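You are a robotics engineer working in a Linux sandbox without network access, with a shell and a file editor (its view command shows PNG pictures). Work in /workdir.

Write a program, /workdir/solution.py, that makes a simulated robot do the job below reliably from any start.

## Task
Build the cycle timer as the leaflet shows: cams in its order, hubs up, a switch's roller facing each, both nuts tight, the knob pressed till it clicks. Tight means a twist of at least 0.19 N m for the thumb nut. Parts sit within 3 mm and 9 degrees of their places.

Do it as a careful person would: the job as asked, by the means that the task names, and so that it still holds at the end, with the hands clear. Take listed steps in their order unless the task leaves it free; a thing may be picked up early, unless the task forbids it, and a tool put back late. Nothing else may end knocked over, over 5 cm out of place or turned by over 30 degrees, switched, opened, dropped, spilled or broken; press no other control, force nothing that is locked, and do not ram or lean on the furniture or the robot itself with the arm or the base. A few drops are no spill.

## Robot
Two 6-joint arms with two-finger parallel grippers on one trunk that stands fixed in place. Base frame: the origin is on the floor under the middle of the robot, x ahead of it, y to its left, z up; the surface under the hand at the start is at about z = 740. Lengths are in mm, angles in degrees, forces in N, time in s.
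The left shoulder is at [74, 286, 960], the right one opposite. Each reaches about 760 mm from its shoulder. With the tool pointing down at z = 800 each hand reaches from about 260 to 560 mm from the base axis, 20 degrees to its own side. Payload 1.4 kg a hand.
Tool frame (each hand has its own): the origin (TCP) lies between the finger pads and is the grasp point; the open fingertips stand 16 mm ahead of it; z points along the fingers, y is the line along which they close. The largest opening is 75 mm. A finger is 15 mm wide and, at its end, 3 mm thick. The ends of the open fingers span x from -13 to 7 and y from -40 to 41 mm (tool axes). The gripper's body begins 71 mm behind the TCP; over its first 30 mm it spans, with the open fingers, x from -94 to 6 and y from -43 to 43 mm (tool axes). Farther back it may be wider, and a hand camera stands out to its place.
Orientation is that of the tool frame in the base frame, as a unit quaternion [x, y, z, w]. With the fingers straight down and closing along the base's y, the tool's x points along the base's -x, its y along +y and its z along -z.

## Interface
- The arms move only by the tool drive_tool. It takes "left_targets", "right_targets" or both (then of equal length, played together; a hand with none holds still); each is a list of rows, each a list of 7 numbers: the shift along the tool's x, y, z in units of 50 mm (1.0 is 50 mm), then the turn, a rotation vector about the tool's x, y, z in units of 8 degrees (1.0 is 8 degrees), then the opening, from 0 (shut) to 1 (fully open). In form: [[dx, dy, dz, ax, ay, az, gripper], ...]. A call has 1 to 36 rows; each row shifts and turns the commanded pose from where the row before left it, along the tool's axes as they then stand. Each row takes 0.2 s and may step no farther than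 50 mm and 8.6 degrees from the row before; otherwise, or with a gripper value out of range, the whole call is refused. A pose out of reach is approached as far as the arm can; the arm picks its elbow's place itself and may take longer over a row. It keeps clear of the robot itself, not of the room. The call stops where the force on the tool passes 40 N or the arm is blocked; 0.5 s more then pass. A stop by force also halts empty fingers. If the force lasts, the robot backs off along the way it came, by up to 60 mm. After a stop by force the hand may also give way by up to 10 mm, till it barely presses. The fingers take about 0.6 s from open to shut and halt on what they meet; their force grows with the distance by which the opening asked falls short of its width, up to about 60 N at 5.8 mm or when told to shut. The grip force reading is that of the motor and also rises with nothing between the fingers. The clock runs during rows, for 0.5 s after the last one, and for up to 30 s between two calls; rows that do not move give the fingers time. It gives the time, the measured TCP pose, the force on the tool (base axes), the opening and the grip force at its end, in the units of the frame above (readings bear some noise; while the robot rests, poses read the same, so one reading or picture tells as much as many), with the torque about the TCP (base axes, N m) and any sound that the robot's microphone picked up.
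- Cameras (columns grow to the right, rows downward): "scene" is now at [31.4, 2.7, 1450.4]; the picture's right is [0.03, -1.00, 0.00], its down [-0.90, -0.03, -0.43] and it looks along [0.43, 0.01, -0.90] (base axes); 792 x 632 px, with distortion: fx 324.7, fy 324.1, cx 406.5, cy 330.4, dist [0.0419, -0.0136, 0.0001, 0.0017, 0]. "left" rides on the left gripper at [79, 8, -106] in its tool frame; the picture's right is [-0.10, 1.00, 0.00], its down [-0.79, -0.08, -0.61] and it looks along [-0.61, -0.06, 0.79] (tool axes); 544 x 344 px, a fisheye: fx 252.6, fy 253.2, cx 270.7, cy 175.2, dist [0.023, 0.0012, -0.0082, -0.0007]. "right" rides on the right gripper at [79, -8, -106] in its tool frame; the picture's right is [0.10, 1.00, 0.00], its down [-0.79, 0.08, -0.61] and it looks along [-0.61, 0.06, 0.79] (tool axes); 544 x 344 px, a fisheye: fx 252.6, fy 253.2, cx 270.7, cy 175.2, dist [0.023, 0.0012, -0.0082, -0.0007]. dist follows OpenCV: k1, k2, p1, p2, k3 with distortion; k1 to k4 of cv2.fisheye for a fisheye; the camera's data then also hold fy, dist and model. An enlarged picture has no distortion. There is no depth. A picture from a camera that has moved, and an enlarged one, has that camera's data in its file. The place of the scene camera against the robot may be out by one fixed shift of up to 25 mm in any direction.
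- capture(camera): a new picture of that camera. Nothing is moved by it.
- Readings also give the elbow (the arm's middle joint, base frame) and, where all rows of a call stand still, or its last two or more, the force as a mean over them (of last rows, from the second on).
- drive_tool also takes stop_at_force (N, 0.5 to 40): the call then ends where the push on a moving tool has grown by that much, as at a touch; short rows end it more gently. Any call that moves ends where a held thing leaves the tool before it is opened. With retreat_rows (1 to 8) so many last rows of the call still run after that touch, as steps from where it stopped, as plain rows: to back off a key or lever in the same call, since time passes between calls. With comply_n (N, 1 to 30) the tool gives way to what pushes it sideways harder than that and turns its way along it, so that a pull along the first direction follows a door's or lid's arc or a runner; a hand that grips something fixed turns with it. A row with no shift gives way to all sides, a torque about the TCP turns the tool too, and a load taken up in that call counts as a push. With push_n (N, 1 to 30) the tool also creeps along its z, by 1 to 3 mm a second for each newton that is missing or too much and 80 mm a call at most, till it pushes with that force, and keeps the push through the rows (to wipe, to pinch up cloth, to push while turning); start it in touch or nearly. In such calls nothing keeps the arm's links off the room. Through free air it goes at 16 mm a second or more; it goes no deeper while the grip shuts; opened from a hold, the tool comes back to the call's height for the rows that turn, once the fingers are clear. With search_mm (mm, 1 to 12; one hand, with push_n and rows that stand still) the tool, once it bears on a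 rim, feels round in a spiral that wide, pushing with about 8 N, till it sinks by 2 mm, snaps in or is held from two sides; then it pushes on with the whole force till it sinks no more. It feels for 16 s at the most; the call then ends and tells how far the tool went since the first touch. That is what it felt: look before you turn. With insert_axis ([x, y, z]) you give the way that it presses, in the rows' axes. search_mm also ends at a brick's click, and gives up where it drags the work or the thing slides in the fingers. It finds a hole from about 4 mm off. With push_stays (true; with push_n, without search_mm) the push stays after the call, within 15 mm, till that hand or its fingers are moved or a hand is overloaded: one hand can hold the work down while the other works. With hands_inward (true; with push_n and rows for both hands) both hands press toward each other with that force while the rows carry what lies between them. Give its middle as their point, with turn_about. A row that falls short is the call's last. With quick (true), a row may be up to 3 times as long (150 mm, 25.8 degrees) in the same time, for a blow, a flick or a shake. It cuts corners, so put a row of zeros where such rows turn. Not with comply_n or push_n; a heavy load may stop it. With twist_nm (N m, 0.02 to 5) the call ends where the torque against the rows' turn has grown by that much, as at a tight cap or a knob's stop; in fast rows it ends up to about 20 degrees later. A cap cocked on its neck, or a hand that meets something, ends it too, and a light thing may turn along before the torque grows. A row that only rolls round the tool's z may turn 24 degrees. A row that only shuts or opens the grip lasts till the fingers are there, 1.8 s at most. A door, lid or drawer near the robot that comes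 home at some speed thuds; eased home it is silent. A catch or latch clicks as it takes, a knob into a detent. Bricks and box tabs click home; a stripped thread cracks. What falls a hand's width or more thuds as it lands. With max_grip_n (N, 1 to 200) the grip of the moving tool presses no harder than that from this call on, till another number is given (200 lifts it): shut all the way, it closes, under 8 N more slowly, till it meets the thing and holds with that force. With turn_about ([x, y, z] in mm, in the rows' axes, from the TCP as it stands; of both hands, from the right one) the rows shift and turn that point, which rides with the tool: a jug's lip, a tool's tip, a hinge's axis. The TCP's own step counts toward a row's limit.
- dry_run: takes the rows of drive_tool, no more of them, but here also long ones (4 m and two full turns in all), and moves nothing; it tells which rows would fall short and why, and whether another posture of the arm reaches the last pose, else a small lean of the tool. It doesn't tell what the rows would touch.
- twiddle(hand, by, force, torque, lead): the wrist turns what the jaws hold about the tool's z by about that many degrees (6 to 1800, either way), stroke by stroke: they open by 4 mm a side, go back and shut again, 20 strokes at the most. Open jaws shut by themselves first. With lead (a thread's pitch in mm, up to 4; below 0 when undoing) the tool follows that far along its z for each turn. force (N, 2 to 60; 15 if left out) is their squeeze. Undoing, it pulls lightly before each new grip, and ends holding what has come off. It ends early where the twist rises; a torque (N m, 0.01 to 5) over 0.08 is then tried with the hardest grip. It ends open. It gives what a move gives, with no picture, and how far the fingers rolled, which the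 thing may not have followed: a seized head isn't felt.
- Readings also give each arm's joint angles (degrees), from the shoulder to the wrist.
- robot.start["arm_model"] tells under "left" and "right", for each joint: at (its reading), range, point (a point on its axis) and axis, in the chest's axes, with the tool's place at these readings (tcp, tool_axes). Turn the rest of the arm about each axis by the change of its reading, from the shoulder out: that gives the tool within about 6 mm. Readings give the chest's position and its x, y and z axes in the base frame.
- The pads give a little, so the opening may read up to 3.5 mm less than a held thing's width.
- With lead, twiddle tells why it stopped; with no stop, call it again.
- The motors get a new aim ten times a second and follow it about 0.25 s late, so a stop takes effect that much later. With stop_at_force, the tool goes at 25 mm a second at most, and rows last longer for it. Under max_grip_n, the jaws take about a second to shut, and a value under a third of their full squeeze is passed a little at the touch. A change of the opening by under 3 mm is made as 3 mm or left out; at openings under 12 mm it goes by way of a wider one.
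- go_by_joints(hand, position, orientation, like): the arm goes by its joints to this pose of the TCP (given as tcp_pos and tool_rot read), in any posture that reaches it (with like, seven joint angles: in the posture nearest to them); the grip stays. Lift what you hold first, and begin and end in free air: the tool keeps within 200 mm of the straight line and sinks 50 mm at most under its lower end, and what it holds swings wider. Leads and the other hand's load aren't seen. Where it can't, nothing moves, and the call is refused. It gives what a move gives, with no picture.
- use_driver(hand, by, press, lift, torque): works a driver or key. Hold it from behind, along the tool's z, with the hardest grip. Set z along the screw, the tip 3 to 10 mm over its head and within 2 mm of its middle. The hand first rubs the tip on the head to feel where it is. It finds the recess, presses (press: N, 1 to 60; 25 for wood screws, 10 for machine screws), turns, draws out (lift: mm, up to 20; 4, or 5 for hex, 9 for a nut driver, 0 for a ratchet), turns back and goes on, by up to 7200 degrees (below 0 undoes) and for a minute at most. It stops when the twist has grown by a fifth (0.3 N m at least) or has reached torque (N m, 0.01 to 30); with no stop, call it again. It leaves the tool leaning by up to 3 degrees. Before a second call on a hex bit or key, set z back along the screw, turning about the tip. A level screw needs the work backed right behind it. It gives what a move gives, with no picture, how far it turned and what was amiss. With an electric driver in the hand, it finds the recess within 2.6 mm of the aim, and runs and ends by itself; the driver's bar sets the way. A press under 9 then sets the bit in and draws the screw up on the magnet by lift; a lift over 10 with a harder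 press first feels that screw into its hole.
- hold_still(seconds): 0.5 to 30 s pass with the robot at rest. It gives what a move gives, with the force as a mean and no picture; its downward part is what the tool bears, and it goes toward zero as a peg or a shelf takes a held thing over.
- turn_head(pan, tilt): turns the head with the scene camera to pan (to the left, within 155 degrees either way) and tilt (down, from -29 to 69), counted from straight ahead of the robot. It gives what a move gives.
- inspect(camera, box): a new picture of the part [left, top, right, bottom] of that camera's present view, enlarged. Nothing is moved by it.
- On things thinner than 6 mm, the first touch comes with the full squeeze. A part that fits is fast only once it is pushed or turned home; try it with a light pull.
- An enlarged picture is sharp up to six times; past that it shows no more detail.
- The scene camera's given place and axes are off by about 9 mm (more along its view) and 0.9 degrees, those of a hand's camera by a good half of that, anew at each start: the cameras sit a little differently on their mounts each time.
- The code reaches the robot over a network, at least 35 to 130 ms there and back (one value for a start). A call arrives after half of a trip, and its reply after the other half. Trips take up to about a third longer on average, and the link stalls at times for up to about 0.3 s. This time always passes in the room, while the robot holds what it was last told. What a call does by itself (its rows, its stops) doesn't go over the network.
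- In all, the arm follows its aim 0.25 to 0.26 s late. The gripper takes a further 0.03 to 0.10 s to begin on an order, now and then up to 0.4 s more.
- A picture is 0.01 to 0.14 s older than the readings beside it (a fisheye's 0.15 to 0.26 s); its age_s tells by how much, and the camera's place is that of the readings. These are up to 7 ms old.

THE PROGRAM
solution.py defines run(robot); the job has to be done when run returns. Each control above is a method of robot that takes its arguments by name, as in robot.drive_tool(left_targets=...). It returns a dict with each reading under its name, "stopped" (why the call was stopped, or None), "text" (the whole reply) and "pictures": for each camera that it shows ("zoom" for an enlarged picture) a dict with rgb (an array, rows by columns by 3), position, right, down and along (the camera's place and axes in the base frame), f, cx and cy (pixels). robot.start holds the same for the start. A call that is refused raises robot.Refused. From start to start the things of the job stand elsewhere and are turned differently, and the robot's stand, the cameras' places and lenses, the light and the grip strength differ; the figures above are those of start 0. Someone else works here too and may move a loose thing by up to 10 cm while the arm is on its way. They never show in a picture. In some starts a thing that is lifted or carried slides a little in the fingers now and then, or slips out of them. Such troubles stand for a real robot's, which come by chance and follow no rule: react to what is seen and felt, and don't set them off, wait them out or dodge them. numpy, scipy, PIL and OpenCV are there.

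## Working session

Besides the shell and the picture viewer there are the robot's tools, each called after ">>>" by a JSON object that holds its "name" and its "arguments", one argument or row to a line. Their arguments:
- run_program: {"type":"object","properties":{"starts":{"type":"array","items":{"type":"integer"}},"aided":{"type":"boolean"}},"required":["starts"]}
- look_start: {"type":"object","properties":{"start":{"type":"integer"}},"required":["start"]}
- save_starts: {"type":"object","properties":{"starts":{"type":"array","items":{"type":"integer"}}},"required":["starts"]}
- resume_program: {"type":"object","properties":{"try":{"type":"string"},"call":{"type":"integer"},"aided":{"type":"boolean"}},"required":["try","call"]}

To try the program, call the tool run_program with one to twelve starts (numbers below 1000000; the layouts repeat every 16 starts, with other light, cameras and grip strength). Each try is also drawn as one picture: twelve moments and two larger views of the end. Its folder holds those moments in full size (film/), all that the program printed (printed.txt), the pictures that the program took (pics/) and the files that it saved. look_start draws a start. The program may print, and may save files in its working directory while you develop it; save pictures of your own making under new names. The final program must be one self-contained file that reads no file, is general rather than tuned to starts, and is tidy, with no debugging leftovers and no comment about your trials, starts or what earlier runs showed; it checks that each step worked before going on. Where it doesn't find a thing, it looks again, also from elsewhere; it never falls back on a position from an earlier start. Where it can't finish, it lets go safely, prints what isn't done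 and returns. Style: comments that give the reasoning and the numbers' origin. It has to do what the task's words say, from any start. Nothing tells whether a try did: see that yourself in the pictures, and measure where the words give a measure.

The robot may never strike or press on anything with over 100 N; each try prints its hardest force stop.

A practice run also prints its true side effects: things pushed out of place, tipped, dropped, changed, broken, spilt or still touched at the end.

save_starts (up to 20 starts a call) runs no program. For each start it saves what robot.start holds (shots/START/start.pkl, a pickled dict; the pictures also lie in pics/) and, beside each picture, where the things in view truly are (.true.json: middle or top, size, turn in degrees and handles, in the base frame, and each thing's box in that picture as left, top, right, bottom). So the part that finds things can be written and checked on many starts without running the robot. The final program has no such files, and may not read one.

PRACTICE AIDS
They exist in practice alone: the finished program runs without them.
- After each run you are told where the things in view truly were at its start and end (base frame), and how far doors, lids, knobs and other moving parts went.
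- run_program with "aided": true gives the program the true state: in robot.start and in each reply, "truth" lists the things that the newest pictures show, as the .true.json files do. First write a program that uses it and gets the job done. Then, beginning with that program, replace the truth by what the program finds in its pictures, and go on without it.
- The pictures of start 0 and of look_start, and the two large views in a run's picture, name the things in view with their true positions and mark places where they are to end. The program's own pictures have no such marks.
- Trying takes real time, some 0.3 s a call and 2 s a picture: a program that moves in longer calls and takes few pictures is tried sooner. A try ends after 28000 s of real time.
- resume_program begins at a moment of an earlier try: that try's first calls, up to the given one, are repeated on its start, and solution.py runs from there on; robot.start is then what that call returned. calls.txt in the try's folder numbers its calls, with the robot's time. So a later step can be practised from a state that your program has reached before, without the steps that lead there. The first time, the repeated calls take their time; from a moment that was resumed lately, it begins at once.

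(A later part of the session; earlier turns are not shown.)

>>> {"name": "run_program", "arguments": {
  "starts": [96,97,98,100,101,103,105,107,108,109,110,111]
}}

```text
start 96: the program ran to its end; ended at 1440 s after 846 calls; force stops 0; side effects: none; picture: runs/031_start96/film.png
truly, at the start (base frame, mm): timer frame middle [448.0, 14.0, 799.0], turned 131.0 degrees; ratchet wheel middle [318.0, 16.0, 744.0], turned -158.0 degrees; switch spacer middle [571.0, -214.0, 744.0], turned 139.0 degrees; blue cam middle [278.0, 90.0, 745.0], turned -17.0 degrees; micro switch middle [483.0, -384.0, 745.0], turned 2.0 degrees; green cam middle [467.0, 185.0, 745.0], turned 134.0 degrees; micro switch middle [648.0, -400.0, 745.0], turned -89.0 degrees; yellow cam middle [196.0, 8.0, 745.0], turned -48.0 degrees; micro switch middle [483.0, -217.0, 745.0], turned -71.0 degrees; red cam middle [363.0, 112.0, 745.0], turned 26.0 degrees; micro switch middle [451.0, -298.0, 745.0], turned 66.0 degrees; white cam middle [366.0, 253.0, 745.0], turned 134.0 degrees; micro switch middle [614.0, -288.0, 745.0], turned 174.0 degrees; top plate middle [635.0, -162.0, 753.0], turned -63.0 degrees; cycle dial middle [195.0, 238.0, 744.0], turned -60.0 degrees; thumb nut middle [579.0, -22.0, 748.0], turned 22.0 degrees
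truly, at the end (base frame, mm): timer frame middle [448.0, 14.0, 799.0], turned 130.0 degrees; ratchet wheel middle [461.0, -1.0, 774.0], turned 130.0 degrees; switch spacer middle [430.0, 34.0, 774.0], turned -49.0 degrees; blue cam middle [461.0, -2.0, 783.0], turned 130.0 degrees; micro switch middle [432.0, 32.0, 805.0], turned 131.0 degrees; green cam middle [460.0, -1.0, 794.0], turned 130.0 degrees; micro switch middle [432.0, 33.0, 827.0], turned 130.0 degrees; yellow cam middle [460.0, -1.0, 805.0], turned 130.0 degrees; micro switch middle [432.0, 32.0, 794.0], turned 131.0 degrees; red cam middle [461.0, -1.0, 816.0], turned 130.0 degrees; micro switch middle [432.0, 32.0, 783.0], turned 129.0 degrees; white cam middle [462.0, 0.0, 827.0], turned 130.0 degrees; micro switch middle [431.0, 32.0, 816.0], turned 130.0 degrees; top plate middle [447.0, 14.0, 835.0], turned 130.0 degrees; cycle dial middle [460.0, -1.0, 841.0], turned 130.0 degrees; thumb nut middle [492.0, -38.0, 845.0], turned -43.0 degrees
At the top plate: the right arm was stopped: stopped in row 7 (right hand): the held thing left the tool; the commanded pose is now the measured one
The cycle timer is built.
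steps left 0 sim 1440 real 4397 cpu 134

start 97: the program ran to its end; ended at 1683 s after 959 calls; force stops 0; side effects: none; picture: runs/031_start97/film.png
truly, at the start (base frame, mm): timer frame middle [456.0, 196.0, 799.0], turned -179.0 degrees; ratchet wheel middle [299.0, 306.0, 744.0], turned -43.0 degrees; switch spacer middle [302.0, 186.0, 744.0], turned -39.0 degrees; blue cam middle [530.0, 443.0, 745.0], turned -15.0 degrees; micro switch middle [465.0, -183.0, 745.0], turned -3.0 degrees; green cam middle [507.0, 31.0, 745.0], turned -60.0 degrees; micro switch middle [315.0, -242.0, 745.0], turned -28.0 degrees; yellow cam middle [429.0, 405.0, 745.0], turned -96.0 degrees; micro switch middle [322.0, -143.0, 745.0], turned 10.0 degrees; red cam middle [384.0, 308.0, 745.0], turned 65.0 degrees; micro switch middle [381.0, -77.0, 745.0], turned 134.0 degrees; white cam middle [539.0, 322.0, 745.0], turned 51.0 degrees; micro switch middle [401.0, 25.0, 745.0], turned -44.0 degrees; top plate middle [588.0, -55.0, 753.0], turned -82.0 degrees; cycle dial middle [363.0, 473.0, 744.0], turned -91.0 degrees; thumb nut middle [606.0, 77.0, 748.0], turned -70.0 degrees
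truly, at the end (base frame, mm): timer frame middle [456.0, 196.0, 799.0], turned -179.0 degrees; ratchet wheel middle [476.0, 197.0, 774.0], turned -178.0 degrees; switch spacer middle [429.0, 195.0, 774.0], turned 1.0 degrees; blue cam middle [476.0, 197.0, 783.0], turned -178.0 degrees; micro switch middle [432.0, 195.0, 816.0], turned -179.0 degrees; green cam middle [476.0, 197.0, 794.0], turned -178.0 degrees; micro switch middle [431.0, 195.0, 827.0], turned -179.0 degrees; yellow cam middle [476.0, 197.0, 805.0], turned -178.0 degrees; micro switch middle [432.0, 195.0, 794.0], turned -179.0 degrees; red cam middle [476.0, 196.0, 816.0], turned -179.0 degrees; micro switch middle [432.0, 196.0, 783.0], turned -179.0 degrees; micro switch middle [432.0, 195.0, 805.0], turned -179.0 degrees; top plate middle [457.0, 196.0, 835.0], turned -179.0 degrees; cycle dial middle [476.0, 197.0, 841.0], turned -178.0 degrees; thumb nut middle [524.0, 198.0, 845.0], turned 1.0 degrees; thumb nut middle [388.0, 194.0, 845.0], turned -91.0 degrees
At the thumb nut: the left arm was stopped: stopped in row 9 (left hand): the held thing left the tool; the commanded pose is now the measured one
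At the thumb nut: the left arm was stopped: stopped in row 10 (left hand): the held thing left the tool; the commanded pose is now the measured one
At the thumb nut: the left arm was stopped: stopped in row 5 (left hand): the held thing left the tool; the commanded pose is now the measured one
The cycle timer is built.
steps left 0 sim 1683 real 5066 cpu 168

start 98: the program ran to its end; ended at 1856 s after 1105 calls; force stops 0; side effects: none; picture: runs/031_start98/film.png
truly, at the start (base frame, mm): timer frame middle [514.0, 145.0, 799.0], turned 96.0 degrees; ratchet wheel middle [332.0, 66.0, 744.0], turned 143.0 degrees; switch spacer middle [387.0, 216.0, 744.0], turned -54.0 degrees; blue cam middle [641.0, 323.0, 745.0], turned -126.0 degrees; micro switch middle [465.0, -18.0, 745.0], turned 66.0 degrees; green cam middle [619.0, 75.0, 745.0], turned 31.0 degrees; micro switch middle [285.0, -12.0, 745.0], turned -116.0 degrees; yellow cam middle [611.0, 447.0, 745.0], turned -142.0 degrees; micro switch middle [362.0, -151.0, 745.0], turned -82.0 degrees; red cam middle [685.0, 155.0, 745.0], turned -71.0 degrees; micro switch middle [390.0, -282.0, 745.0], turned -17.0 degrees; white cam middle [585.0, 281.0, 745.0], turned -118.0 degrees; micro switch middle [492.0, -232.0, 745.0], turned 100.0 degrees; top plate middle [561.0, -101.0, 753.0], turned -117.0 degrees; cycle dial middle [762.0, 210.0, 744.0], turned 24.0 degrees; thumb nut middle [408.0, 25.0, 748.0], turned 77.0 degrees
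truly, at the end (base frame, mm): timer frame middle [513.0, 145.0, 799.0], turned 95.0 degrees; ratchet wheel middle [515.0, 125.0, 774.0], turned 95.0 degrees; switch spacer middle [510.0, 171.0, 774.0], turned 95.0 degrees; blue cam middle [515.0, 125.0, 783.0], turned 96.0 degrees; micro switch middle [511.0, 169.0, 794.0], turned 95.0 degrees; green cam middle [515.0, 125.0, 794.0], turned 95.0 degrees; micro switch middle [511.0, 168.0, 783.0], turned 95.0 degrees; yellow cam middle [515.0, 125.0, 805.0], turned 95.0 degrees; micro switch middle [511.0, 169.0, 827.0], turned 93.0 degrees; red cam middle [515.0, 125.0, 816.0], turned 95.0 degrees; micro switch middle [511.0, 169.0, 805.0], turned 95.0 degrees; white cam middle [516.0, 125.0, 827.0], turned 95.0 degrees; micro switch middle [511.0, 169.0, 816.0], turned 95.0 degrees; top plate middle [513.0, 144.0, 835.0], turned 95.0 degrees; cycle dial middle [515.0, 125.0, 841.0], turned 95.0 degrees; thumb nut middle [519.0, 77.0, 845.0], turned 4.0 degrees
At the green cam: the green cam was not found
At the green cam: the left arm was stopped: stopped in row 4 (left hand): the held thing left the tool; the commanded pose is now the measured one
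At the green cam: the left arm was stopped: stopped in row 10 (left hand): the held thing left the tool; the commanded pose is now the measured one
At the red cam: the red cam is not seen in the fingers
At the top plate: the left arm was stopped: stopped in row 7 (left hand): the held thing left the tool; the commanded pose is now the measured one
The cycle timer is built.
steps left 0 sim 1856 real 5420 cpu 167

start 100: the program ran to its end; ended at 1003 s after 583 calls; force stops 0; side effects: none; picture: runs/031_start100/film.png
truly, at the start (base frame, mm): timer frame middle [540.0, 174.0, 799.0], turned -93.0 degrees; ratchet wheel middle [439.0, 210.0, 744.0], turned 21.0 degrees; switch spacer middle [335.0, 11.0, 744.0], turned -47.0 degrees; blue cam middle [562.0, 310.0, 745.0], turned -77.0 degrees; micro switch middle [408.0, -73.0, 745.0], turned -114.0 degrees; green cam middle [649.0, 306.0, 745.0], turned -20.0 degrees; micro switch middle [378.0, 90.0, 745.0], turned 27.0 degrees; yellow cam middle [658.0, 377.0, 745.0], turned -83.0 degrees; micro switch middle [538.0, -214.0, 745.0], turned -46.0 degrees; red cam middle [478.0, 349.0, 745.0], turned -40.0 degrees; micro switch middle [337.0, -70.0, 745.0], turned 35.0 degrees; white cam middle [642.0, 135.0, 745.0], turned 96.0 degrees; micro switch middle [478.0, -116.0, 745.0], turned 133.0 degrees; top plate middle [629.0, -40.0, 753.0], turned -89.0 degrees; cycle dial middle [370.0, 515.0, 744.0], turned -106.0 degrees; thumb nut middle [445.0, 117.0, 748.0], turned -180.0 degrees
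truly, at the end (base frame, mm): timer frame middle [540.0, 174.0, 799.0], turned -93.0 degrees; ratchet wheel middle [542.0, 194.0, 774.0], turned -93.0 degrees; switch spacer middle [538.0, 148.0, 774.0], turned -93.0 degrees; blue cam middle [542.0, 194.0, 783.0], turned -94.0 degrees; micro switch middle [539.0, 150.0, 794.0], turned -92.0 degrees; green cam middle [541.0, 194.0, 794.0], turned -94.0 degrees; micro switch middle [540.0, 150.0, 805.0], turned -93.0 degrees; yellow cam middle [542.0, 194.0, 805.0], turned -94.0 degrees; micro switch middle [539.0, 150.0, 827.0], turned -93.0 degrees; red cam middle [542.0, 194.0, 816.0], turned -94.0 degrees; micro switch middle [539.0, 150.0, 783.0], turned -93.0 degrees; white cam middle [540.0, 194.0, 827.0], turned -94.0 degrees; micro switch middle [539.0, 150.0, 816.0], turned -93.0 degrees; top plate middle [675.0, -38.0, 741.0], turned -93.0 degrees; cycle dial middle [370.0, 515.0, 744.0], turned -106.0 degrees; thumb nut middle [445.0, 117.0, 748.0], turned -180.0 degrees
At the top plate: the top plate is out of reach
At the top plate: the top plate is out of reach
At the top plate: the top plate is out of reach
At the top plate: the top plate is out of reach
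At the top plate: the top plate is out of reach
At the top plate: the top plate is out of reach
At the top plate: the top plate is out of reach
At the top plate: the top plate is out of reach
Stopped, because the top plate is out of reach. Not done: top plate, thumb nut, thumb nut, dial, knob.
steps left 5 sim 1003 real 1917 cpu 237

start 101: the program ran to its end; ended at 1429 s after 867 calls; force stops 0; side effects: none; picture: runs/031_start101/film.png
truly, at the start (base frame, mm): timer frame middle [467.0, 150.0, 799.0], turned -93.0 degrees; ratchet wheel middle [317.0, 209.0, 744.0], turned -92.0 degrees; switch spacer middle [395.0, -40.0, 744.0], turned -167.0 degrees; blue cam middle [332.0, 297.0, 745.0], turned -86.0 degrees; micro switch middle [366.0, 47.0, 745.0], turned 149.0 degrees; green cam middle [597.0, 302.0, 745.0], turned -93.0 degrees; micro switch middle [501.0, -235.0, 745.0], turned 121.0 degrees; yellow cam middle [434.0, 444.0, 745.0], turned -51.0 degrees; micro switch middle [389.0, -191.0, 745.0], turned -173.0 degrees; red cam middle [613.0, 112.0, 745.0], turned -62.0 degrees; micro switch middle [260.0, -127.0, 745.0], turned -72.0 degrees; white cam middle [652.0, 385.0, 745.0], turned -83.0 degrees; micro switch middle [310.0, -55.0, 745.0], turned -70.0 degrees; top plate middle [523.0, -59.0, 753.0], turned -107.0 degrees; cycle dial middle [449.0, 529.0, 744.0], turned -85.0 degrees; thumb nut middle [608.0, 203.0, 748.0], turned 152.0 degrees
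truly, at the end (base frame, mm): timer frame middle [467.0, 150.0, 799.0], turned -93.0 degrees; ratchet wheel middle [467.0, 170.0, 774.0], turned -93.0 degrees; switch spacer middle [465.0, 123.0, 774.0], turned 88.0 degrees; blue cam middle [468.0, 170.0, 783.0], turned -93.0 degrees; micro switch middle [466.0, 125.0, 794.0], turned -93.0 degrees; green cam middle [468.0, 170.0, 794.0], turned -93.0 degrees; micro switch middle [466.0, 126.0, 816.0], turned -93.0 degrees; yellow cam middle [468.0, 170.0, 805.0], turned -93.0 degrees; micro switch middle [466.0, 126.0, 827.0], turned -93.0 degrees; red cam middle [468.0, 170.0, 816.0], turned -93.0 degrees; micro switch middle [466.0, 126.0, 805.0], turned -93.0 degrees; white cam middle [466.0, 170.0, 827.0], turned -92.0 degrees; micro switch middle [465.0, 126.0, 783.0], turned -91.0 degrees; top plate middle [467.0, 149.0, 835.0], turned -93.0 degrees; cycle dial middle [468.0, 170.0, 841.0], turned -93.0 degrees; thumb nut middle [470.0, 218.0, 845.0], turned 103.0 degrees
The cycle timer is built.
steps left 0 sim 1429 real 4446 cpu 141

start 103: the program ran to its end; ended at 1453 s after 868 calls; force stops 0; side effects: none; picture: runs/031_start103/film.png
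truly, at the start (base frame, mm): timer frame middle [416.0, 198.0, 799.0], turned -83.0 degrees; ratchet wheel middle [297.0, 318.0, 744.0], turned -87.0 degrees; switch spacer middle [544.0, -171.0, 744.0], turned 9.0 degrees; blue cam middle [413.0, 450.0, 745.0], turned -83.0 degrees; micro switch middle [628.0, -102.0, 745.0], turned 149.0 degrees; green cam middle [520.0, 170.0, 745.0], turned 67.0 degrees; micro switch middle [225.0, -164.0, 745.0], turned 96.0 degrees; yellow cam middle [567.0, 386.0, 745.0], turned -98.0 degrees; micro switch middle [363.0, -215.0, 745.0], turned -91.0 degrees; red cam middle [516.0, 267.0, 745.0], turned -58.0 degrees; micro switch middle [265.0, 89.0, 745.0], turned -67.0 degrees; white cam middle [437.0, 38.0, 745.0], turned -55.0 degrees; micro switch middle [428.0, -67.0, 745.0], turned 101.0 degrees; top plate middle [498.0, -74.0, 753.0], turned -89.0 degrees; cycle dial middle [498.0, 413.0, 744.0], turned -102.0 degrees; thumb nut middle [356.0, 66.0, 748.0], turned -32.0 degrees
truly, at the end (base frame, mm): timer frame middle [416.0, 198.0, 799.0], turned -83.0 degrees; ratchet wheel middle [414.0, 218.0, 774.0], turned -83.0 degrees; switch spacer middle [419.0, 170.0, 774.0], turned -83.0 degrees; blue cam middle [414.0, 217.0, 783.0], turned -83.0 degrees; micro switch middle [420.0, 174.0, 827.0], turned -84.0 degrees; green cam middle [414.0, 218.0, 794.0], turned -83.0 degrees; micro switch middle [420.0, 174.0, 816.0], turned -82.0 degrees; yellow cam middle [414.0, 218.0, 805.0], turned -84.0 degrees; micro switch middle [419.0, 174.0, 794.0], turned -84.0 degrees; red cam middle [414.0, 217.0, 816.0], turned -83.0 degrees; micro switch middle [420.0, 173.0, 783.0], turned -83.0 degrees; white cam middle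 [412.0, 218.0, 827.0], turned -84.0 degrees; micro switch middle [419.0, 174.0, 805.0], turned -83.0 degrees; top plate middle [417.0, 198.0, 835.0], turned -83.0 degrees; cycle dial middle [414.0, 217.0, 841.0], turned -83.0 degrees; thumb nut middle [424.0, 130.0, 845.0], turned -83.0 degrees
The cycle timer is built.
steps left 0 sim 1453 real 4477 cpu 136

start 105: the program ran to its end; ended at 1418 s after 876 calls; force stops 0; side effects: none; picture: runs/031_start105/film.png
truly, at the start (base frame, mm): timer frame middle [421.0, 165.0, 799.0], turned -93.0 degrees; ratchet wheel middle [539.0, 106.0, 744.0], turned 13.0 degrees; switch spacer middle [301.0, -192.0, 744.0], turned 171.0 degrees; blue cam middle [459.0, 410.0, 745.0], turned -77.0 degrees; micro switch middle [522.0, 196.0, 745.0], turned -14.0 degrees; green cam middle [549.0, 301.0, 745.0], turned -102.0 degrees; micro switch middle [288.0, 220.0, 745.0], turned -92.0 degrees; yellow cam middle [360.0, 438.0, 745.0], turned -78.0 degrees; micro switch middle [308.0, 88.0, 745.0], turned 39.0 degrees; red cam middle [396.0, 305.0, 745.0], turned 153.0 degrees; micro switch middle [380.0, -205.0, 745.0], turned -9.0 degrees; white cam middle [468.0, 340.0, 745.0], turned 83.0 degrees; micro switch middle [567.0, -205.0, 745.0], turned -164.0 degrees; top plate middle [478.0, -85.0, 753.0], turned -132.0 degrees; cycle dial middle [334.0, 542.0, 744.0], turned -136.0 degrees; thumb nut middle [231.0, 74.0, 748.0], turned -114.0 degrees
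truly, at the end (base frame, mm): timer frame middle [421.0, 165.0, 799.0], turned -93.0 degrees; ratchet wheel middle [421.0, 185.0, 774.0], turned -93.0 degrees; switch spacer middle [420.0, 138.0, 774.0], turned 88.0 degrees; blue cam middle [421.0, 185.0, 783.0], turned -93.0 degrees; micro switch middle [419.0, 141.0, 805.0], turned -93.0 degrees; green cam middle [422.0, 185.0, 794.0], turned -93.0 degrees; micro switch middle [420.0, 141.0, 783.0], turned -92.0 degrees; yellow cam middle [421.0, 185.0, 805.0], turned -93.0 degrees; micro switch middle [419.0, 141.0, 794.0], turned -93.0 degrees; red cam middle [421.0, 185.0, 816.0], turned -93.0 degrees; micro switch middle [419.0, 142.0, 816.0], turned -93.0 degrees; white cam middle [419.0, 185.0, 827.0], turned -93.0 degrees; micro switch middle [419.0, 141.0, 827.0], turned -93.0 degrees; top plate middle [420.0, 165.0, 835.0], turned -93.0 degrees; cycle dial middle [422.0, 185.0, 841.0], turned -93.0 degrees; thumb nut middle [424.0, 233.0, 845.0], turned -146.0 degrees
The cycle timer is built.
steps left 0 sim 1418 real 4198 cpu 143

start 107: the program ran to its end; ended at 1420 s after 905 calls; force stops 0; side effects: none; picture: runs/031_start107/film.png
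truly, at the start (base frame, mm): timer frame middle [376.0, 258.0, 799.0], turned -48.0 degrees; ratchet wheel middle [195.0, 192.0, 744.0], turned -50.0 degrees; switch spacer middle [544.0, 79.0, 744.0], turned -134.0 degrees; blue cam middle [306.0, 403.0, 745.0], turned -173.0 degrees; micro switch middle [405.0, 401.0, 745.0], turned 177.0 degrees; green cam middle [222.0, 385.0, 745.0], turned -102.0 degrees; micro switch middle [374.0, 68.0, 745.0], turned -78.0 degrees; yellow cam middle [280.0, 204.0, 745.0], turned -1.0 degrees; micro switch middle [239.0, 122.0, 745.0], turned 57.0 degrees; red cam middle [495.0, 342.0, 745.0], turned 158.0 degrees; micro switch middle [571.0, -99.0, 745.0], turned 33.0 degrees; white cam middle [210.0, 581.0, 745.0], turned -115.0 degrees; micro switch middle [637.0, 8.0, 745.0], turned 94.0 degrees; top plate middle [613.0, 196.0, 753.0], turned -52.0 degrees; cycle dial middle [169.0, 451.0, 744.0], turned -63.0 degrees; thumb nut middle [336.0, 148.0, 748.0], turned -87.0 degrees
truly, at the end (base frame, mm): timer frame middle [376.0, 257.0, 799.0], turned -48.0 degrees; ratchet wheel middle [362.0, 272.0, 774.0], turned -48.0 degrees; switch spacer middle [394.0, 238.0, 774.0], turned -48.0 degrees; blue cam middle [362.0, 272.0, 783.0], turned -48.0 degrees; micro switch middle [391.0, 240.0, 805.0], turned -48.0 degrees; green cam middle [362.0, 272.0, 794.0], turned -48.0 degrees; micro switch middle [391.0, 240.0, 783.0], turned -48.0 degrees; yellow cam middle [362.0, 272.0, 805.0], turned -48.0 degrees; micro switch middle [391.0, 240.0, 794.0], turned -48.0 degrees; red cam middle [362.0, 272.0, 816.0], turned -48.0 degrees; micro switch middle [391.0, 240.0, 816.0], turned -48.0 degrees; white cam middle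 [361.0, 271.0, 827.0], turned -48.0 degrees; micro switch middle [391.0, 239.0, 827.0], turned -48.0 degrees; top plate middle [375.0, 258.0, 835.0], turned -48.0 degrees; cycle dial middle [362.0, 273.0, 841.0], turned -48.0 degrees; thumb nut middle [330.0, 308.0, 845.0], turned -121.0 degrees
At the top plate: a pose is out of the left arm's reach
The cycle timer is built.
steps left 0 sim 1420 real 4712 cpu 140

start 108: the program ran to its end; ended at 1503 s after 918 calls; force stops 0; side effects: none; picture: runs/031_start108/film.png
truly, at the start (base frame, mm): timer frame middle [497.0, 97.0, 799.0], turned -85.0 degrees; ratchet wheel middle [352.0, 121.0, 744.0], turned -46.0 degrees; switch spacer middle [580.0, -14.0, 744.0], turned -117.0 degrees; blue cam middle [612.0, 354.0, 745.0], turned 12.0 degrees; micro switch middle [454.0, -291.0, 745.0], turned 151.0 degrees; green cam middle [603.0, 229.0, 745.0], turned -162.0 degrees; micro switch middle [402.0, -178.0, 745.0], turned -35.0 degrees; yellow cam middle [324.0, 270.0, 745.0], turned -95.0 degrees; micro switch middle [365.0, -278.0, 745.0], turned -24.0 degrees; red cam middle [605.0, 107.0, 745.0], turned 89.0 degrees; micro switch middle [359.0, -37.0, 745.0], turned -11.0 degrees; white cam middle [517.0, 356.0, 745.0], turned -117.0 degrees; micro switch middle [432.0, -34.0, 745.0], turned 108.0 degrees; top plate middle [524.0, -163.0, 753.0], turned -87.0 degrees; cycle dial middle [361.0, 452.0, 744.0], turned -111.0 degrees; thumb nut middle [323.0, 22.0, 748.0], turned -76.0 degrees
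truly, at the end (base frame, mm): timer frame middle [497.0, 97.0, 799.0], turned -85.0 degrees; ratchet wheel middle [496.0, 117.0, 774.0], turned -86.0 degrees; switch spacer middle [499.0, 70.0, 774.0], turned 94.0 degrees; blue cam middle [496.0, 117.0, 783.0], turned -86.0 degrees; micro switch middle [500.0, 73.0, 794.0], turned -85.0 degrees; green cam middle [496.0, 117.0, 794.0], turned -86.0 degrees; micro switch middle [499.0, 74.0, 816.0], turned -85.0 degrees; yellow cam middle [496.0, 117.0, 805.0], turned -86.0 degrees; micro switch middle [499.0, 73.0, 827.0], turned -86.0 degrees; red cam middle [496.0, 117.0, 816.0], turned -85.0 degrees; micro switch middle [499.0, 73.0, 783.0], turned -85.0 degrees; white cam middle [494.0, 117.0, 827.0], turned -85.0 degrees; micro switch middle [499.0, 73.0, 805.0], turned -85.0 degrees; top plate middle [497.0, 97.0, 835.0], turned -85.0 degrees; cycle dial middle [496.0, 117.0, 841.0], turned -86.0 degrees; thumb nut middle [503.0, 29.0, 845.0], turned 123.0 degrees
The cycle timer is built.
steps left 0 sim 1503 real 4452 cpu 136

start 109: the program ran to its end; ended at 1565 s after 940 calls; force stops 0; side effects: none; picture: runs/031_start109/film.png
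truly, at the start (base frame, mm): timer frame middle [415.0, 206.0, 799.0], turned -177.0 degrees; ratchet wheel middle [223.0, 223.0, 744.0], turned -35.0 degrees; switch spacer middle [206.0, -117.0, 744.0], turned -147.0 degrees; blue cam middle [367.0, 397.0, 745.0], turned -34.0 degrees; micro switch middle [370.0, -155.0, 745.0], turned -148.0 degrees; green cam middle [450.0, 62.0, 745.0], turned -27.0 degrees; micro switch middle [248.0, 4.0, 745.0], turned -1.0 degrees; yellow cam middle [251.0, 309.0, 745.0], turned -75.0 degrees; micro switch middle [344.0, 93.0, 745.0], turned -82.0 degrees; red cam middle [398.0, 302.0, 745.0], turned 165.0 degrees; micro switch middle [329.0, -40.0, 745.0], turned -161.0 degrees; white cam middle [273.0, 125.0, 745.0], turned -125.0 degrees; micro switch middle [338.0, -227.0, 745.0], turned -106.0 degrees; top plate middle [463.0, -63.0, 753.0], turned -95.0 degrees; cycle dial middle [424.0, 492.0, 744.0], turned -104.0 degrees; thumb nut middle [188.0, 43.0, 748.0], turned -4.0 degrees
truly, at the end (base frame, mm): timer frame middle [415.0, 206.0, 799.0], turned -178.0 degrees; ratchet wheel middle [435.0, 207.0, 774.0], turned -177.0 degrees; switch spacer middle [388.0, 205.0, 774.0], turned 3.0 degrees; blue cam middle [435.0, 207.0, 783.0], turned -177.0 degrees; micro switch middle [391.0, 205.0, 816.0], turned -177.0 degrees; green cam middle [435.0, 206.0, 794.0], turned -177.0 degrees; micro switch middle [391.0, 205.0, 827.0], turned -177.0 degrees; yellow cam middle [435.0, 207.0, 805.0], turned -177.0 degrees; micro switch middle [391.0, 205.0, 794.0], turned -177.0 degrees; red cam middle [435.0, 206.0, 816.0], turned -177.0 degrees; micro switch middle [391.0, 205.0, 783.0], turned -177.0 degrees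; white cam middle [435.0, 208.0, 827.0], turned -177.0 degrees; micro switch middle [391.0, 204.0, 805.0], turned -178.0 degrees; top plate middle [415.0, 206.0, 835.0], turned -178.0 degrees; cycle dial middle [435.0, 207.0, 841.0], turned -178.0 degrees; thumb nut middle [483.0, 209.0, 845.0], turned 178.0 degrees
The cycle timer is built.
steps left 0 sim 1565 real 4920 cpu 144

start 110: the program ran to its end; ended at 1705 s after 1016 calls; force stops 0; side effects: none; picture: runs/031_start110/film.png
truly, at the start (base frame, mm): timer frame middle [393.0, 104.0, 799.0], turned 21.0 degrees; ratchet wheel middle [270.0, 55.0, 744.0], turned -52.0 degrees; switch spacer middle [369.0, -186.0, 744.0], turned 105.0 degrees; blue cam middle [220.0, 144.0, 745.0], turned -29.0 degrees; micro switch middle [573.0, -223.0, 745.0], turned -179.0 degrees; green cam middle [369.0, 229.0, 745.0], turned -125.0 degrees; micro switch middle [400.0, -324.0, 745.0], turned -68.0 degrees; yellow cam middle [182.0, 202.0, 745.0], turned -59.0 degrees; micro switch middle [643.0, -107.0, 745.0], turned 94.0 degrees; red cam middle [301.0, 197.0, 745.0], turned 22.0 degrees; micro switch middle [323.0, -126.0, 745.0], turned -77.0 degrees; white cam middle [322.0, 316.0, 745.0], turned -67.0 degrees; micro switch middle [341.0, -39.0, 745.0], turned 119.0 degrees; top plate middle [482.0, -72.0, 753.0], turned -53.0 degrees; cycle dial middle [248.0, 355.0, 744.0], turned -72.0 degrees; thumb nut middle [516.0, -10.0, 748.0], turned -37.0 degrees
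truly, at the end (base frame, mm): timer frame middle [393.0, 104.0, 799.0], turned 21.0 degrees; ratchet wheel middle [374.0, 97.0, 774.0], turned 21.0 degrees; switch spacer middle [418.0, 114.0, 774.0], turned 22.0 degrees; blue cam middle [375.0, 97.0, 783.0], turned 21.0 degrees; micro switch middle [416.0, 113.0, 816.0], turned 20.0 degrees; green cam middle [375.0, 97.0, 794.0], turned 21.0 degrees; micro switch middle [416.0, 112.0, 805.0], turned 21.0 degrees; yellow cam middle [375.0, 97.0, 805.0], turned 22.0 degrees; micro switch middle [416.0, 113.0, 827.0], turned 21.0 degrees; red cam middle [375.0, 97.0, 816.0], turned 22.0 degrees; micro switch middle [416.0, 113.0, 783.0], turned 23.0 degrees; white cam middle [375.0, 95.0, 827.0], turned 21.0 degrees; micro switch middle [416.0, 113.0, 794.0], turned 21.0 degrees; top plate middle [393.0, 104.0, 835.0], turned 21.0 degrees; cycle dial middle [375.0, 96.0, 841.0], turned 21.0 degrees; thumb nut middle [330.0, 79.0, 845.0], turned 163.0 degrees
At the yellow cam: the yellow cam is not seen in the fingers
The cycle timer is built.
steps left 0 sim 1705 real 5600 cpu 147

start 111: the program ran to its end; ended at 1277 s after 794 calls; force stops 0; side effects: none; picture: runs/031_start111/film.png
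truly, at the start (base frame, mm): timer frame middle [454.0, 166.0, 799.0], turned -99.0 degrees; ratchet wheel middle [278.0, 254.0, 744.0], turned -42.0 degrees; switch spacer middle [344.0, 43.0, 744.0], turned -43.0 degrees; blue cam middle [583.0, 267.0, 745.0], turned 75.0 degrees; micro switch middle [351.0, -160.0, 745.0], turned 57.0 degrees; green cam middle [544.0, 69.0, 745.0], turned -91.0 degrees; micro switch middle [273.0, -19.0, 745.0], turned -94.0 degrees; yellow cam middle [491.0, 334.0, 745.0], turned -100.0 degrees; micro switch middle [353.0, -89.0, 745.0], turned -79.0 degrees; red cam middle [313.0, 129.0, 745.0], turned 171.0 degrees; micro switch middle [237.0, 51.0, 745.0], turned -85.0 degrees; white cam middle [573.0, 434.0, 745.0], turned -103.0 degrees; micro switch middle [562.0, -189.0, 745.0], turned 123.0 degrees; top plate middle [494.0, -70.0, 753.0], turned -96.0 degrees; cycle dial middle [503.0, 440.0, 744.0], turned -103.0 degrees; thumb nut middle [439.0, 358.0, 748.0], turned -127.0 degrees
truly, at the end (base frame, mm): timer frame middle [454.0, 166.0, 799.0], turned -99.0 degrees; ratchet wheel middle [457.0, 186.0, 774.0], turned -99.0 degrees; switch spacer middle [450.0, 139.0, 774.0], turned -99.0 degrees; blue cam middle [457.0, 186.0, 783.0], turned -99.0 degrees; micro switch middle [451.0, 142.0, 816.0], turned -98.0 degrees; green cam middle [457.0, 186.0, 794.0], turned -99.0 degrees; micro switch middle [450.0, 142.0, 783.0], turned -99.0 degrees; yellow cam middle [457.0, 186.0, 805.0], turned -99.0 degrees; micro switch middle [450.0, 142.0, 805.0], turned -99.0 degrees; red cam middle [457.0, 185.0, 816.0], turned -97.0 degrees; micro switch middle [450.0, 142.0, 794.0], turned -99.0 degrees; white cam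 middle [455.0, 186.0, 827.0], turned -97.0 degrees; micro switch middle [451.0, 142.0, 827.0], turned -99.0 degrees; top plate middle [454.0, 166.0, 835.0], turned -99.0 degrees; cycle dial middle [457.0, 185.0, 841.0], turned -99.0 degrees; thumb nut middle [443.0, 98.0, 845.0], turned -98.0 degrees
At the switch: the right arm was stopped: stopped in row 23 (right hand): the held thing left the tool; the commanded pose is now the measured one
The cycle timer is built.
steps left 0 sim 1277 real 4048 cpu 139
```

```bash
cd /workdir; cp -r src src_031; awk '/STEP 12/,0' runs/031_start100/dbg.txt | cut -c1-200 | head -70; ls runs/031_start100/ov | tail -30
```

```text
 437  653.8 ==== STEP 12 top plate  real 1360 cpu 93
 437  653.8 plan top plate right cost 31.5 0 (-20, -14) [630.26 -43.66] [400.  30.]
 438  655.5 route (0, 0, 5, 5) (2, 0.25, 25)
 440  661.2 route (0, 0, 7, 4) (2, 0.25, 25)
 442  667.6 fit measure top plate score 0.85 n 373 misfit 0.60 spread [2.44 2.66 1.5  0.37 0.34 0.65]
 442  667.6 learn top plate right score 0.85 surprise 1.8 [ 1.04 -0.3   2.61  0.21  0.54  0.04]
 444  671.8 settle [-0.   -0.43  0.45 -0.26 -0.24 -0.05] droop [ 0.02  0.24  0.04  0.04 -0.    0.  ] at [ 18.  74.  44.  39.  14. 111.]
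 445  673.3 stroke 0.61 [-0.03  0.17 -0.09 -0.27  0.08  0.09] aim 1.26 [-0.3, -0.2, 0.8]
 445  673.3 pick off [ 2.55  4.9  -5.66 -0.98  0.19 -0.18]
 446  675.5 grip 0.00 34.00 11.90
 448  678.2 plan top plate right cost 31.4 0 (-10, -14) [629.52 -44.32] [400.  30.]
 449  679.5 route (0, 0, 9, 8) (2, 0.25, 25)
 451  681.1 fit measure top plate score 0.29 n 254 misfit 1.74 spread [1.42 1.48 1.11 0.33 0.33 0.41]
 451  681.1 fit measure top plate score 0.79 n 248 misfit 0.60 spread [1.42 1.48 1.11 0.33 0.33 0.41]
 451  681.1 learn top plate right score 0.79 surprise 33.1 [  2.49  46.28 -13.4   -0.06  -0.03  -4.01]
 451  681.1 learn top plate right score 0.79 surprise 10.1 [ -0.07   0.15 -14.12  -0.04  -0.12  -0.  ]
 452  682.9 route (0, 0, 9, 9) (2, 0.25, 25)
 454  686.8 fit spot top plate score 0.84 n 392 0.80 [673.1  -45.   737.79] -93.87 lie 0
 454  686.8 TROUBLE the top plate is out of reach 
 457  711.6 route (0, 0, 9, 9) (2, 0.25, 25)
 459  713.0 fit spot top plate score 0.84 n 392 0.80 [675.01 -45.89 735.5 ] -93.32 lie 0
 459  713.0 TROUBLE the top plate is out of reach 
 462  740.0 route (0, 0, 9, 9) (2, 0.25, 25)
 465  742.8 route (0, 0, 9, 9) (2, 0.25, 25)
 473  749.1 fit spot top plate score 0.74 n 376 0.72 [650.89 -41.75 764.37] -93.16 lie 0
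 473  749.1 survey: missing []
 473  749.1 plan top plate right cost 37.0 0 (-28, -14) [650.89 -41.75] [400.  30.]
 474  755.3 route (0, 0, 7, 4) (2, 0.25, 25)
 476  761.7 fit fallen top plate 0 score 0.28 n 373 [ 3.75 18.96  0.88 -0.1  -0.08 -4.34]
 477  763.0 route (0, 0, 8, 8) (2, 0.25, 25)
 480  768.6 route (0, 0, 8, 8) (2, 0.25, 25)
 488  774.6 fit spot top plate score 0.74 n 376 0.72 [650.86 -41.97 764.4 ] -93.22 lie 0
 488  774.6 survey: missing []
 488  774.6 plan top plate right cost 41.9 180 (38, 14) [650.86 -41.97] [445.  15.]
 489  781.3 route (0, 0, 7, 4) (2, 0.25, 25)
 491  787.9 fit fallen top plate 0 score 0.26 n 382 [11.23 15.79 -0.51  0.15 -0.27  3.87]
 492  789.2 route (0, 0, 8, 8) (2, 0.25, 25)
 495  793.0 route (0, 0, 8, 8) (2, 0.25, 25)
 503  799.1 survey: missing ['top plate']
 504  805.7 route (0, 0, 4, 4) (2, 0.25, 25)
 506  811.5 fit spot top plate score 0.56 n 392 0.49 [680.58  -3.09 737.76] 87.54 lie 0
 506  811.5 TROUBLE the top plate is out of reach 
 509  815.5 route (0, 0, 9, 9) (2, 0.25, 25)
 511  822.1 route (0, 0, 4, 4) (2, 0.25, 25)
 514  829.4 route (0, 0, 9, 9) (2, 0.25, 25)
 522  835.5 survey: missing ['top plate']
 523  842.0 route (0, 0, 4, 4) (2, 0.25, 25)
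 525  847.8 fit spot top plate score 0.56 n 392 0.49 [681.68  -3.79 737.16] 87.48 lie 0
 525  847.8 TROUBLE the top plate is out of reach 
 528  851.8 route (0, 0, 9, 9) (2, 0.25, 25)
 530  858.4 route (0, 0, 4, 4) (2, 0.25, 25)
 533  865.7 route (0, 0, 9, 9) (2, 0.25, 25)
 541  871.8 survey: missing ['top plate']
 542  878.0 route (0, 0, 4, 4) (2, 0.25, 25)
 544  883.8 fit spot top plate score 0.57 n 392 0.43 [668.42   3.13 747.97] 87.74 lie 0
 544  883.8 drag top plate right [668.42   3.13] [-178.42 -108.13] tilt 43
 545  886.4 route (0, 0, 9, 9) (2, 0.25, 25)
 547  893.0 route (0, 0, 9, 4) (2, 0.25, 25)
 549  900.8 fit fallen top plate 0 score 0.56 n 380 [-10.41 -11.85 -10.47   0.06  -0.42  -1.52]
 549  900.8 TROUBLE the top plate is out of reach 
 552  904.1 route (0, 0, 13, 7) (2, 0.25, 25)
 554  907.8 fit spot top plate score 0.83 n 392 0.77 [674.33 -48.27 733.52] -93.59 lie 0
 554  907.8 TROUBLE the top plate is out of reach 
 557  934.7 route (0, 0, 9, 9) (2, 0.25, 25)
 559  936.3 fit spot top plate score 0.89 n 392 0.86 [675.49 -47.55 736.6 ] -93.50 lie 0
 559  936.3 TROUBLE the top plate is out of reach 
 562  961.9 route (0, 0, 9, 9) (2, 0.25, 25)
 565  964.5 route (0, 0, 8, 8) (2, 0.25, 25)
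 573  970.4 fit spot top plate score 0.74 n 376 0.72 [650.92 -42.   764.33] -93.24 lie 0
 573  970.4 survey: missing []
0405_load_white_cam.jpg
0413_measure_white_cam.jpg
0419_load_white_cam.jpg
0422_load_white_cam.jpg
0423_measure_frame.jpg
0426_load_white_cam.jpg
0427_measure_frame.jpg
0429_load_white_cam.jpg
0430_measure_frame.jpg
0432_load_white_cam.jpg
0433_measure_frame.jpg
0437_measure_frame.jpg
0437_seat_white_cam.jpg
0442_measure_top_plate.jpg
0451_measure_top_plate.jpg
0454_spot_top_plate.jpg
0459_spot_top_plate.jpg
0473_spot_top_plate.jpg
0476_fallen_top_plate_0.jpg
0488_spot_top_plate.jpg
0491_fallen_top_plate_0.jpg
0506_spot_top_plate.jpg
0525_spot_top_plate.jpg
0544_spot_top_plate.jpg
0549_fallen_top_plate_0.jpg
0554_spot_top_plate.jpg
0559_spot_top_plate.jpg
0573_spot_top_plate.jpg
0576_fallen_top_plate_0.jpg
0579_fallen_top_plate_0.jpg
```

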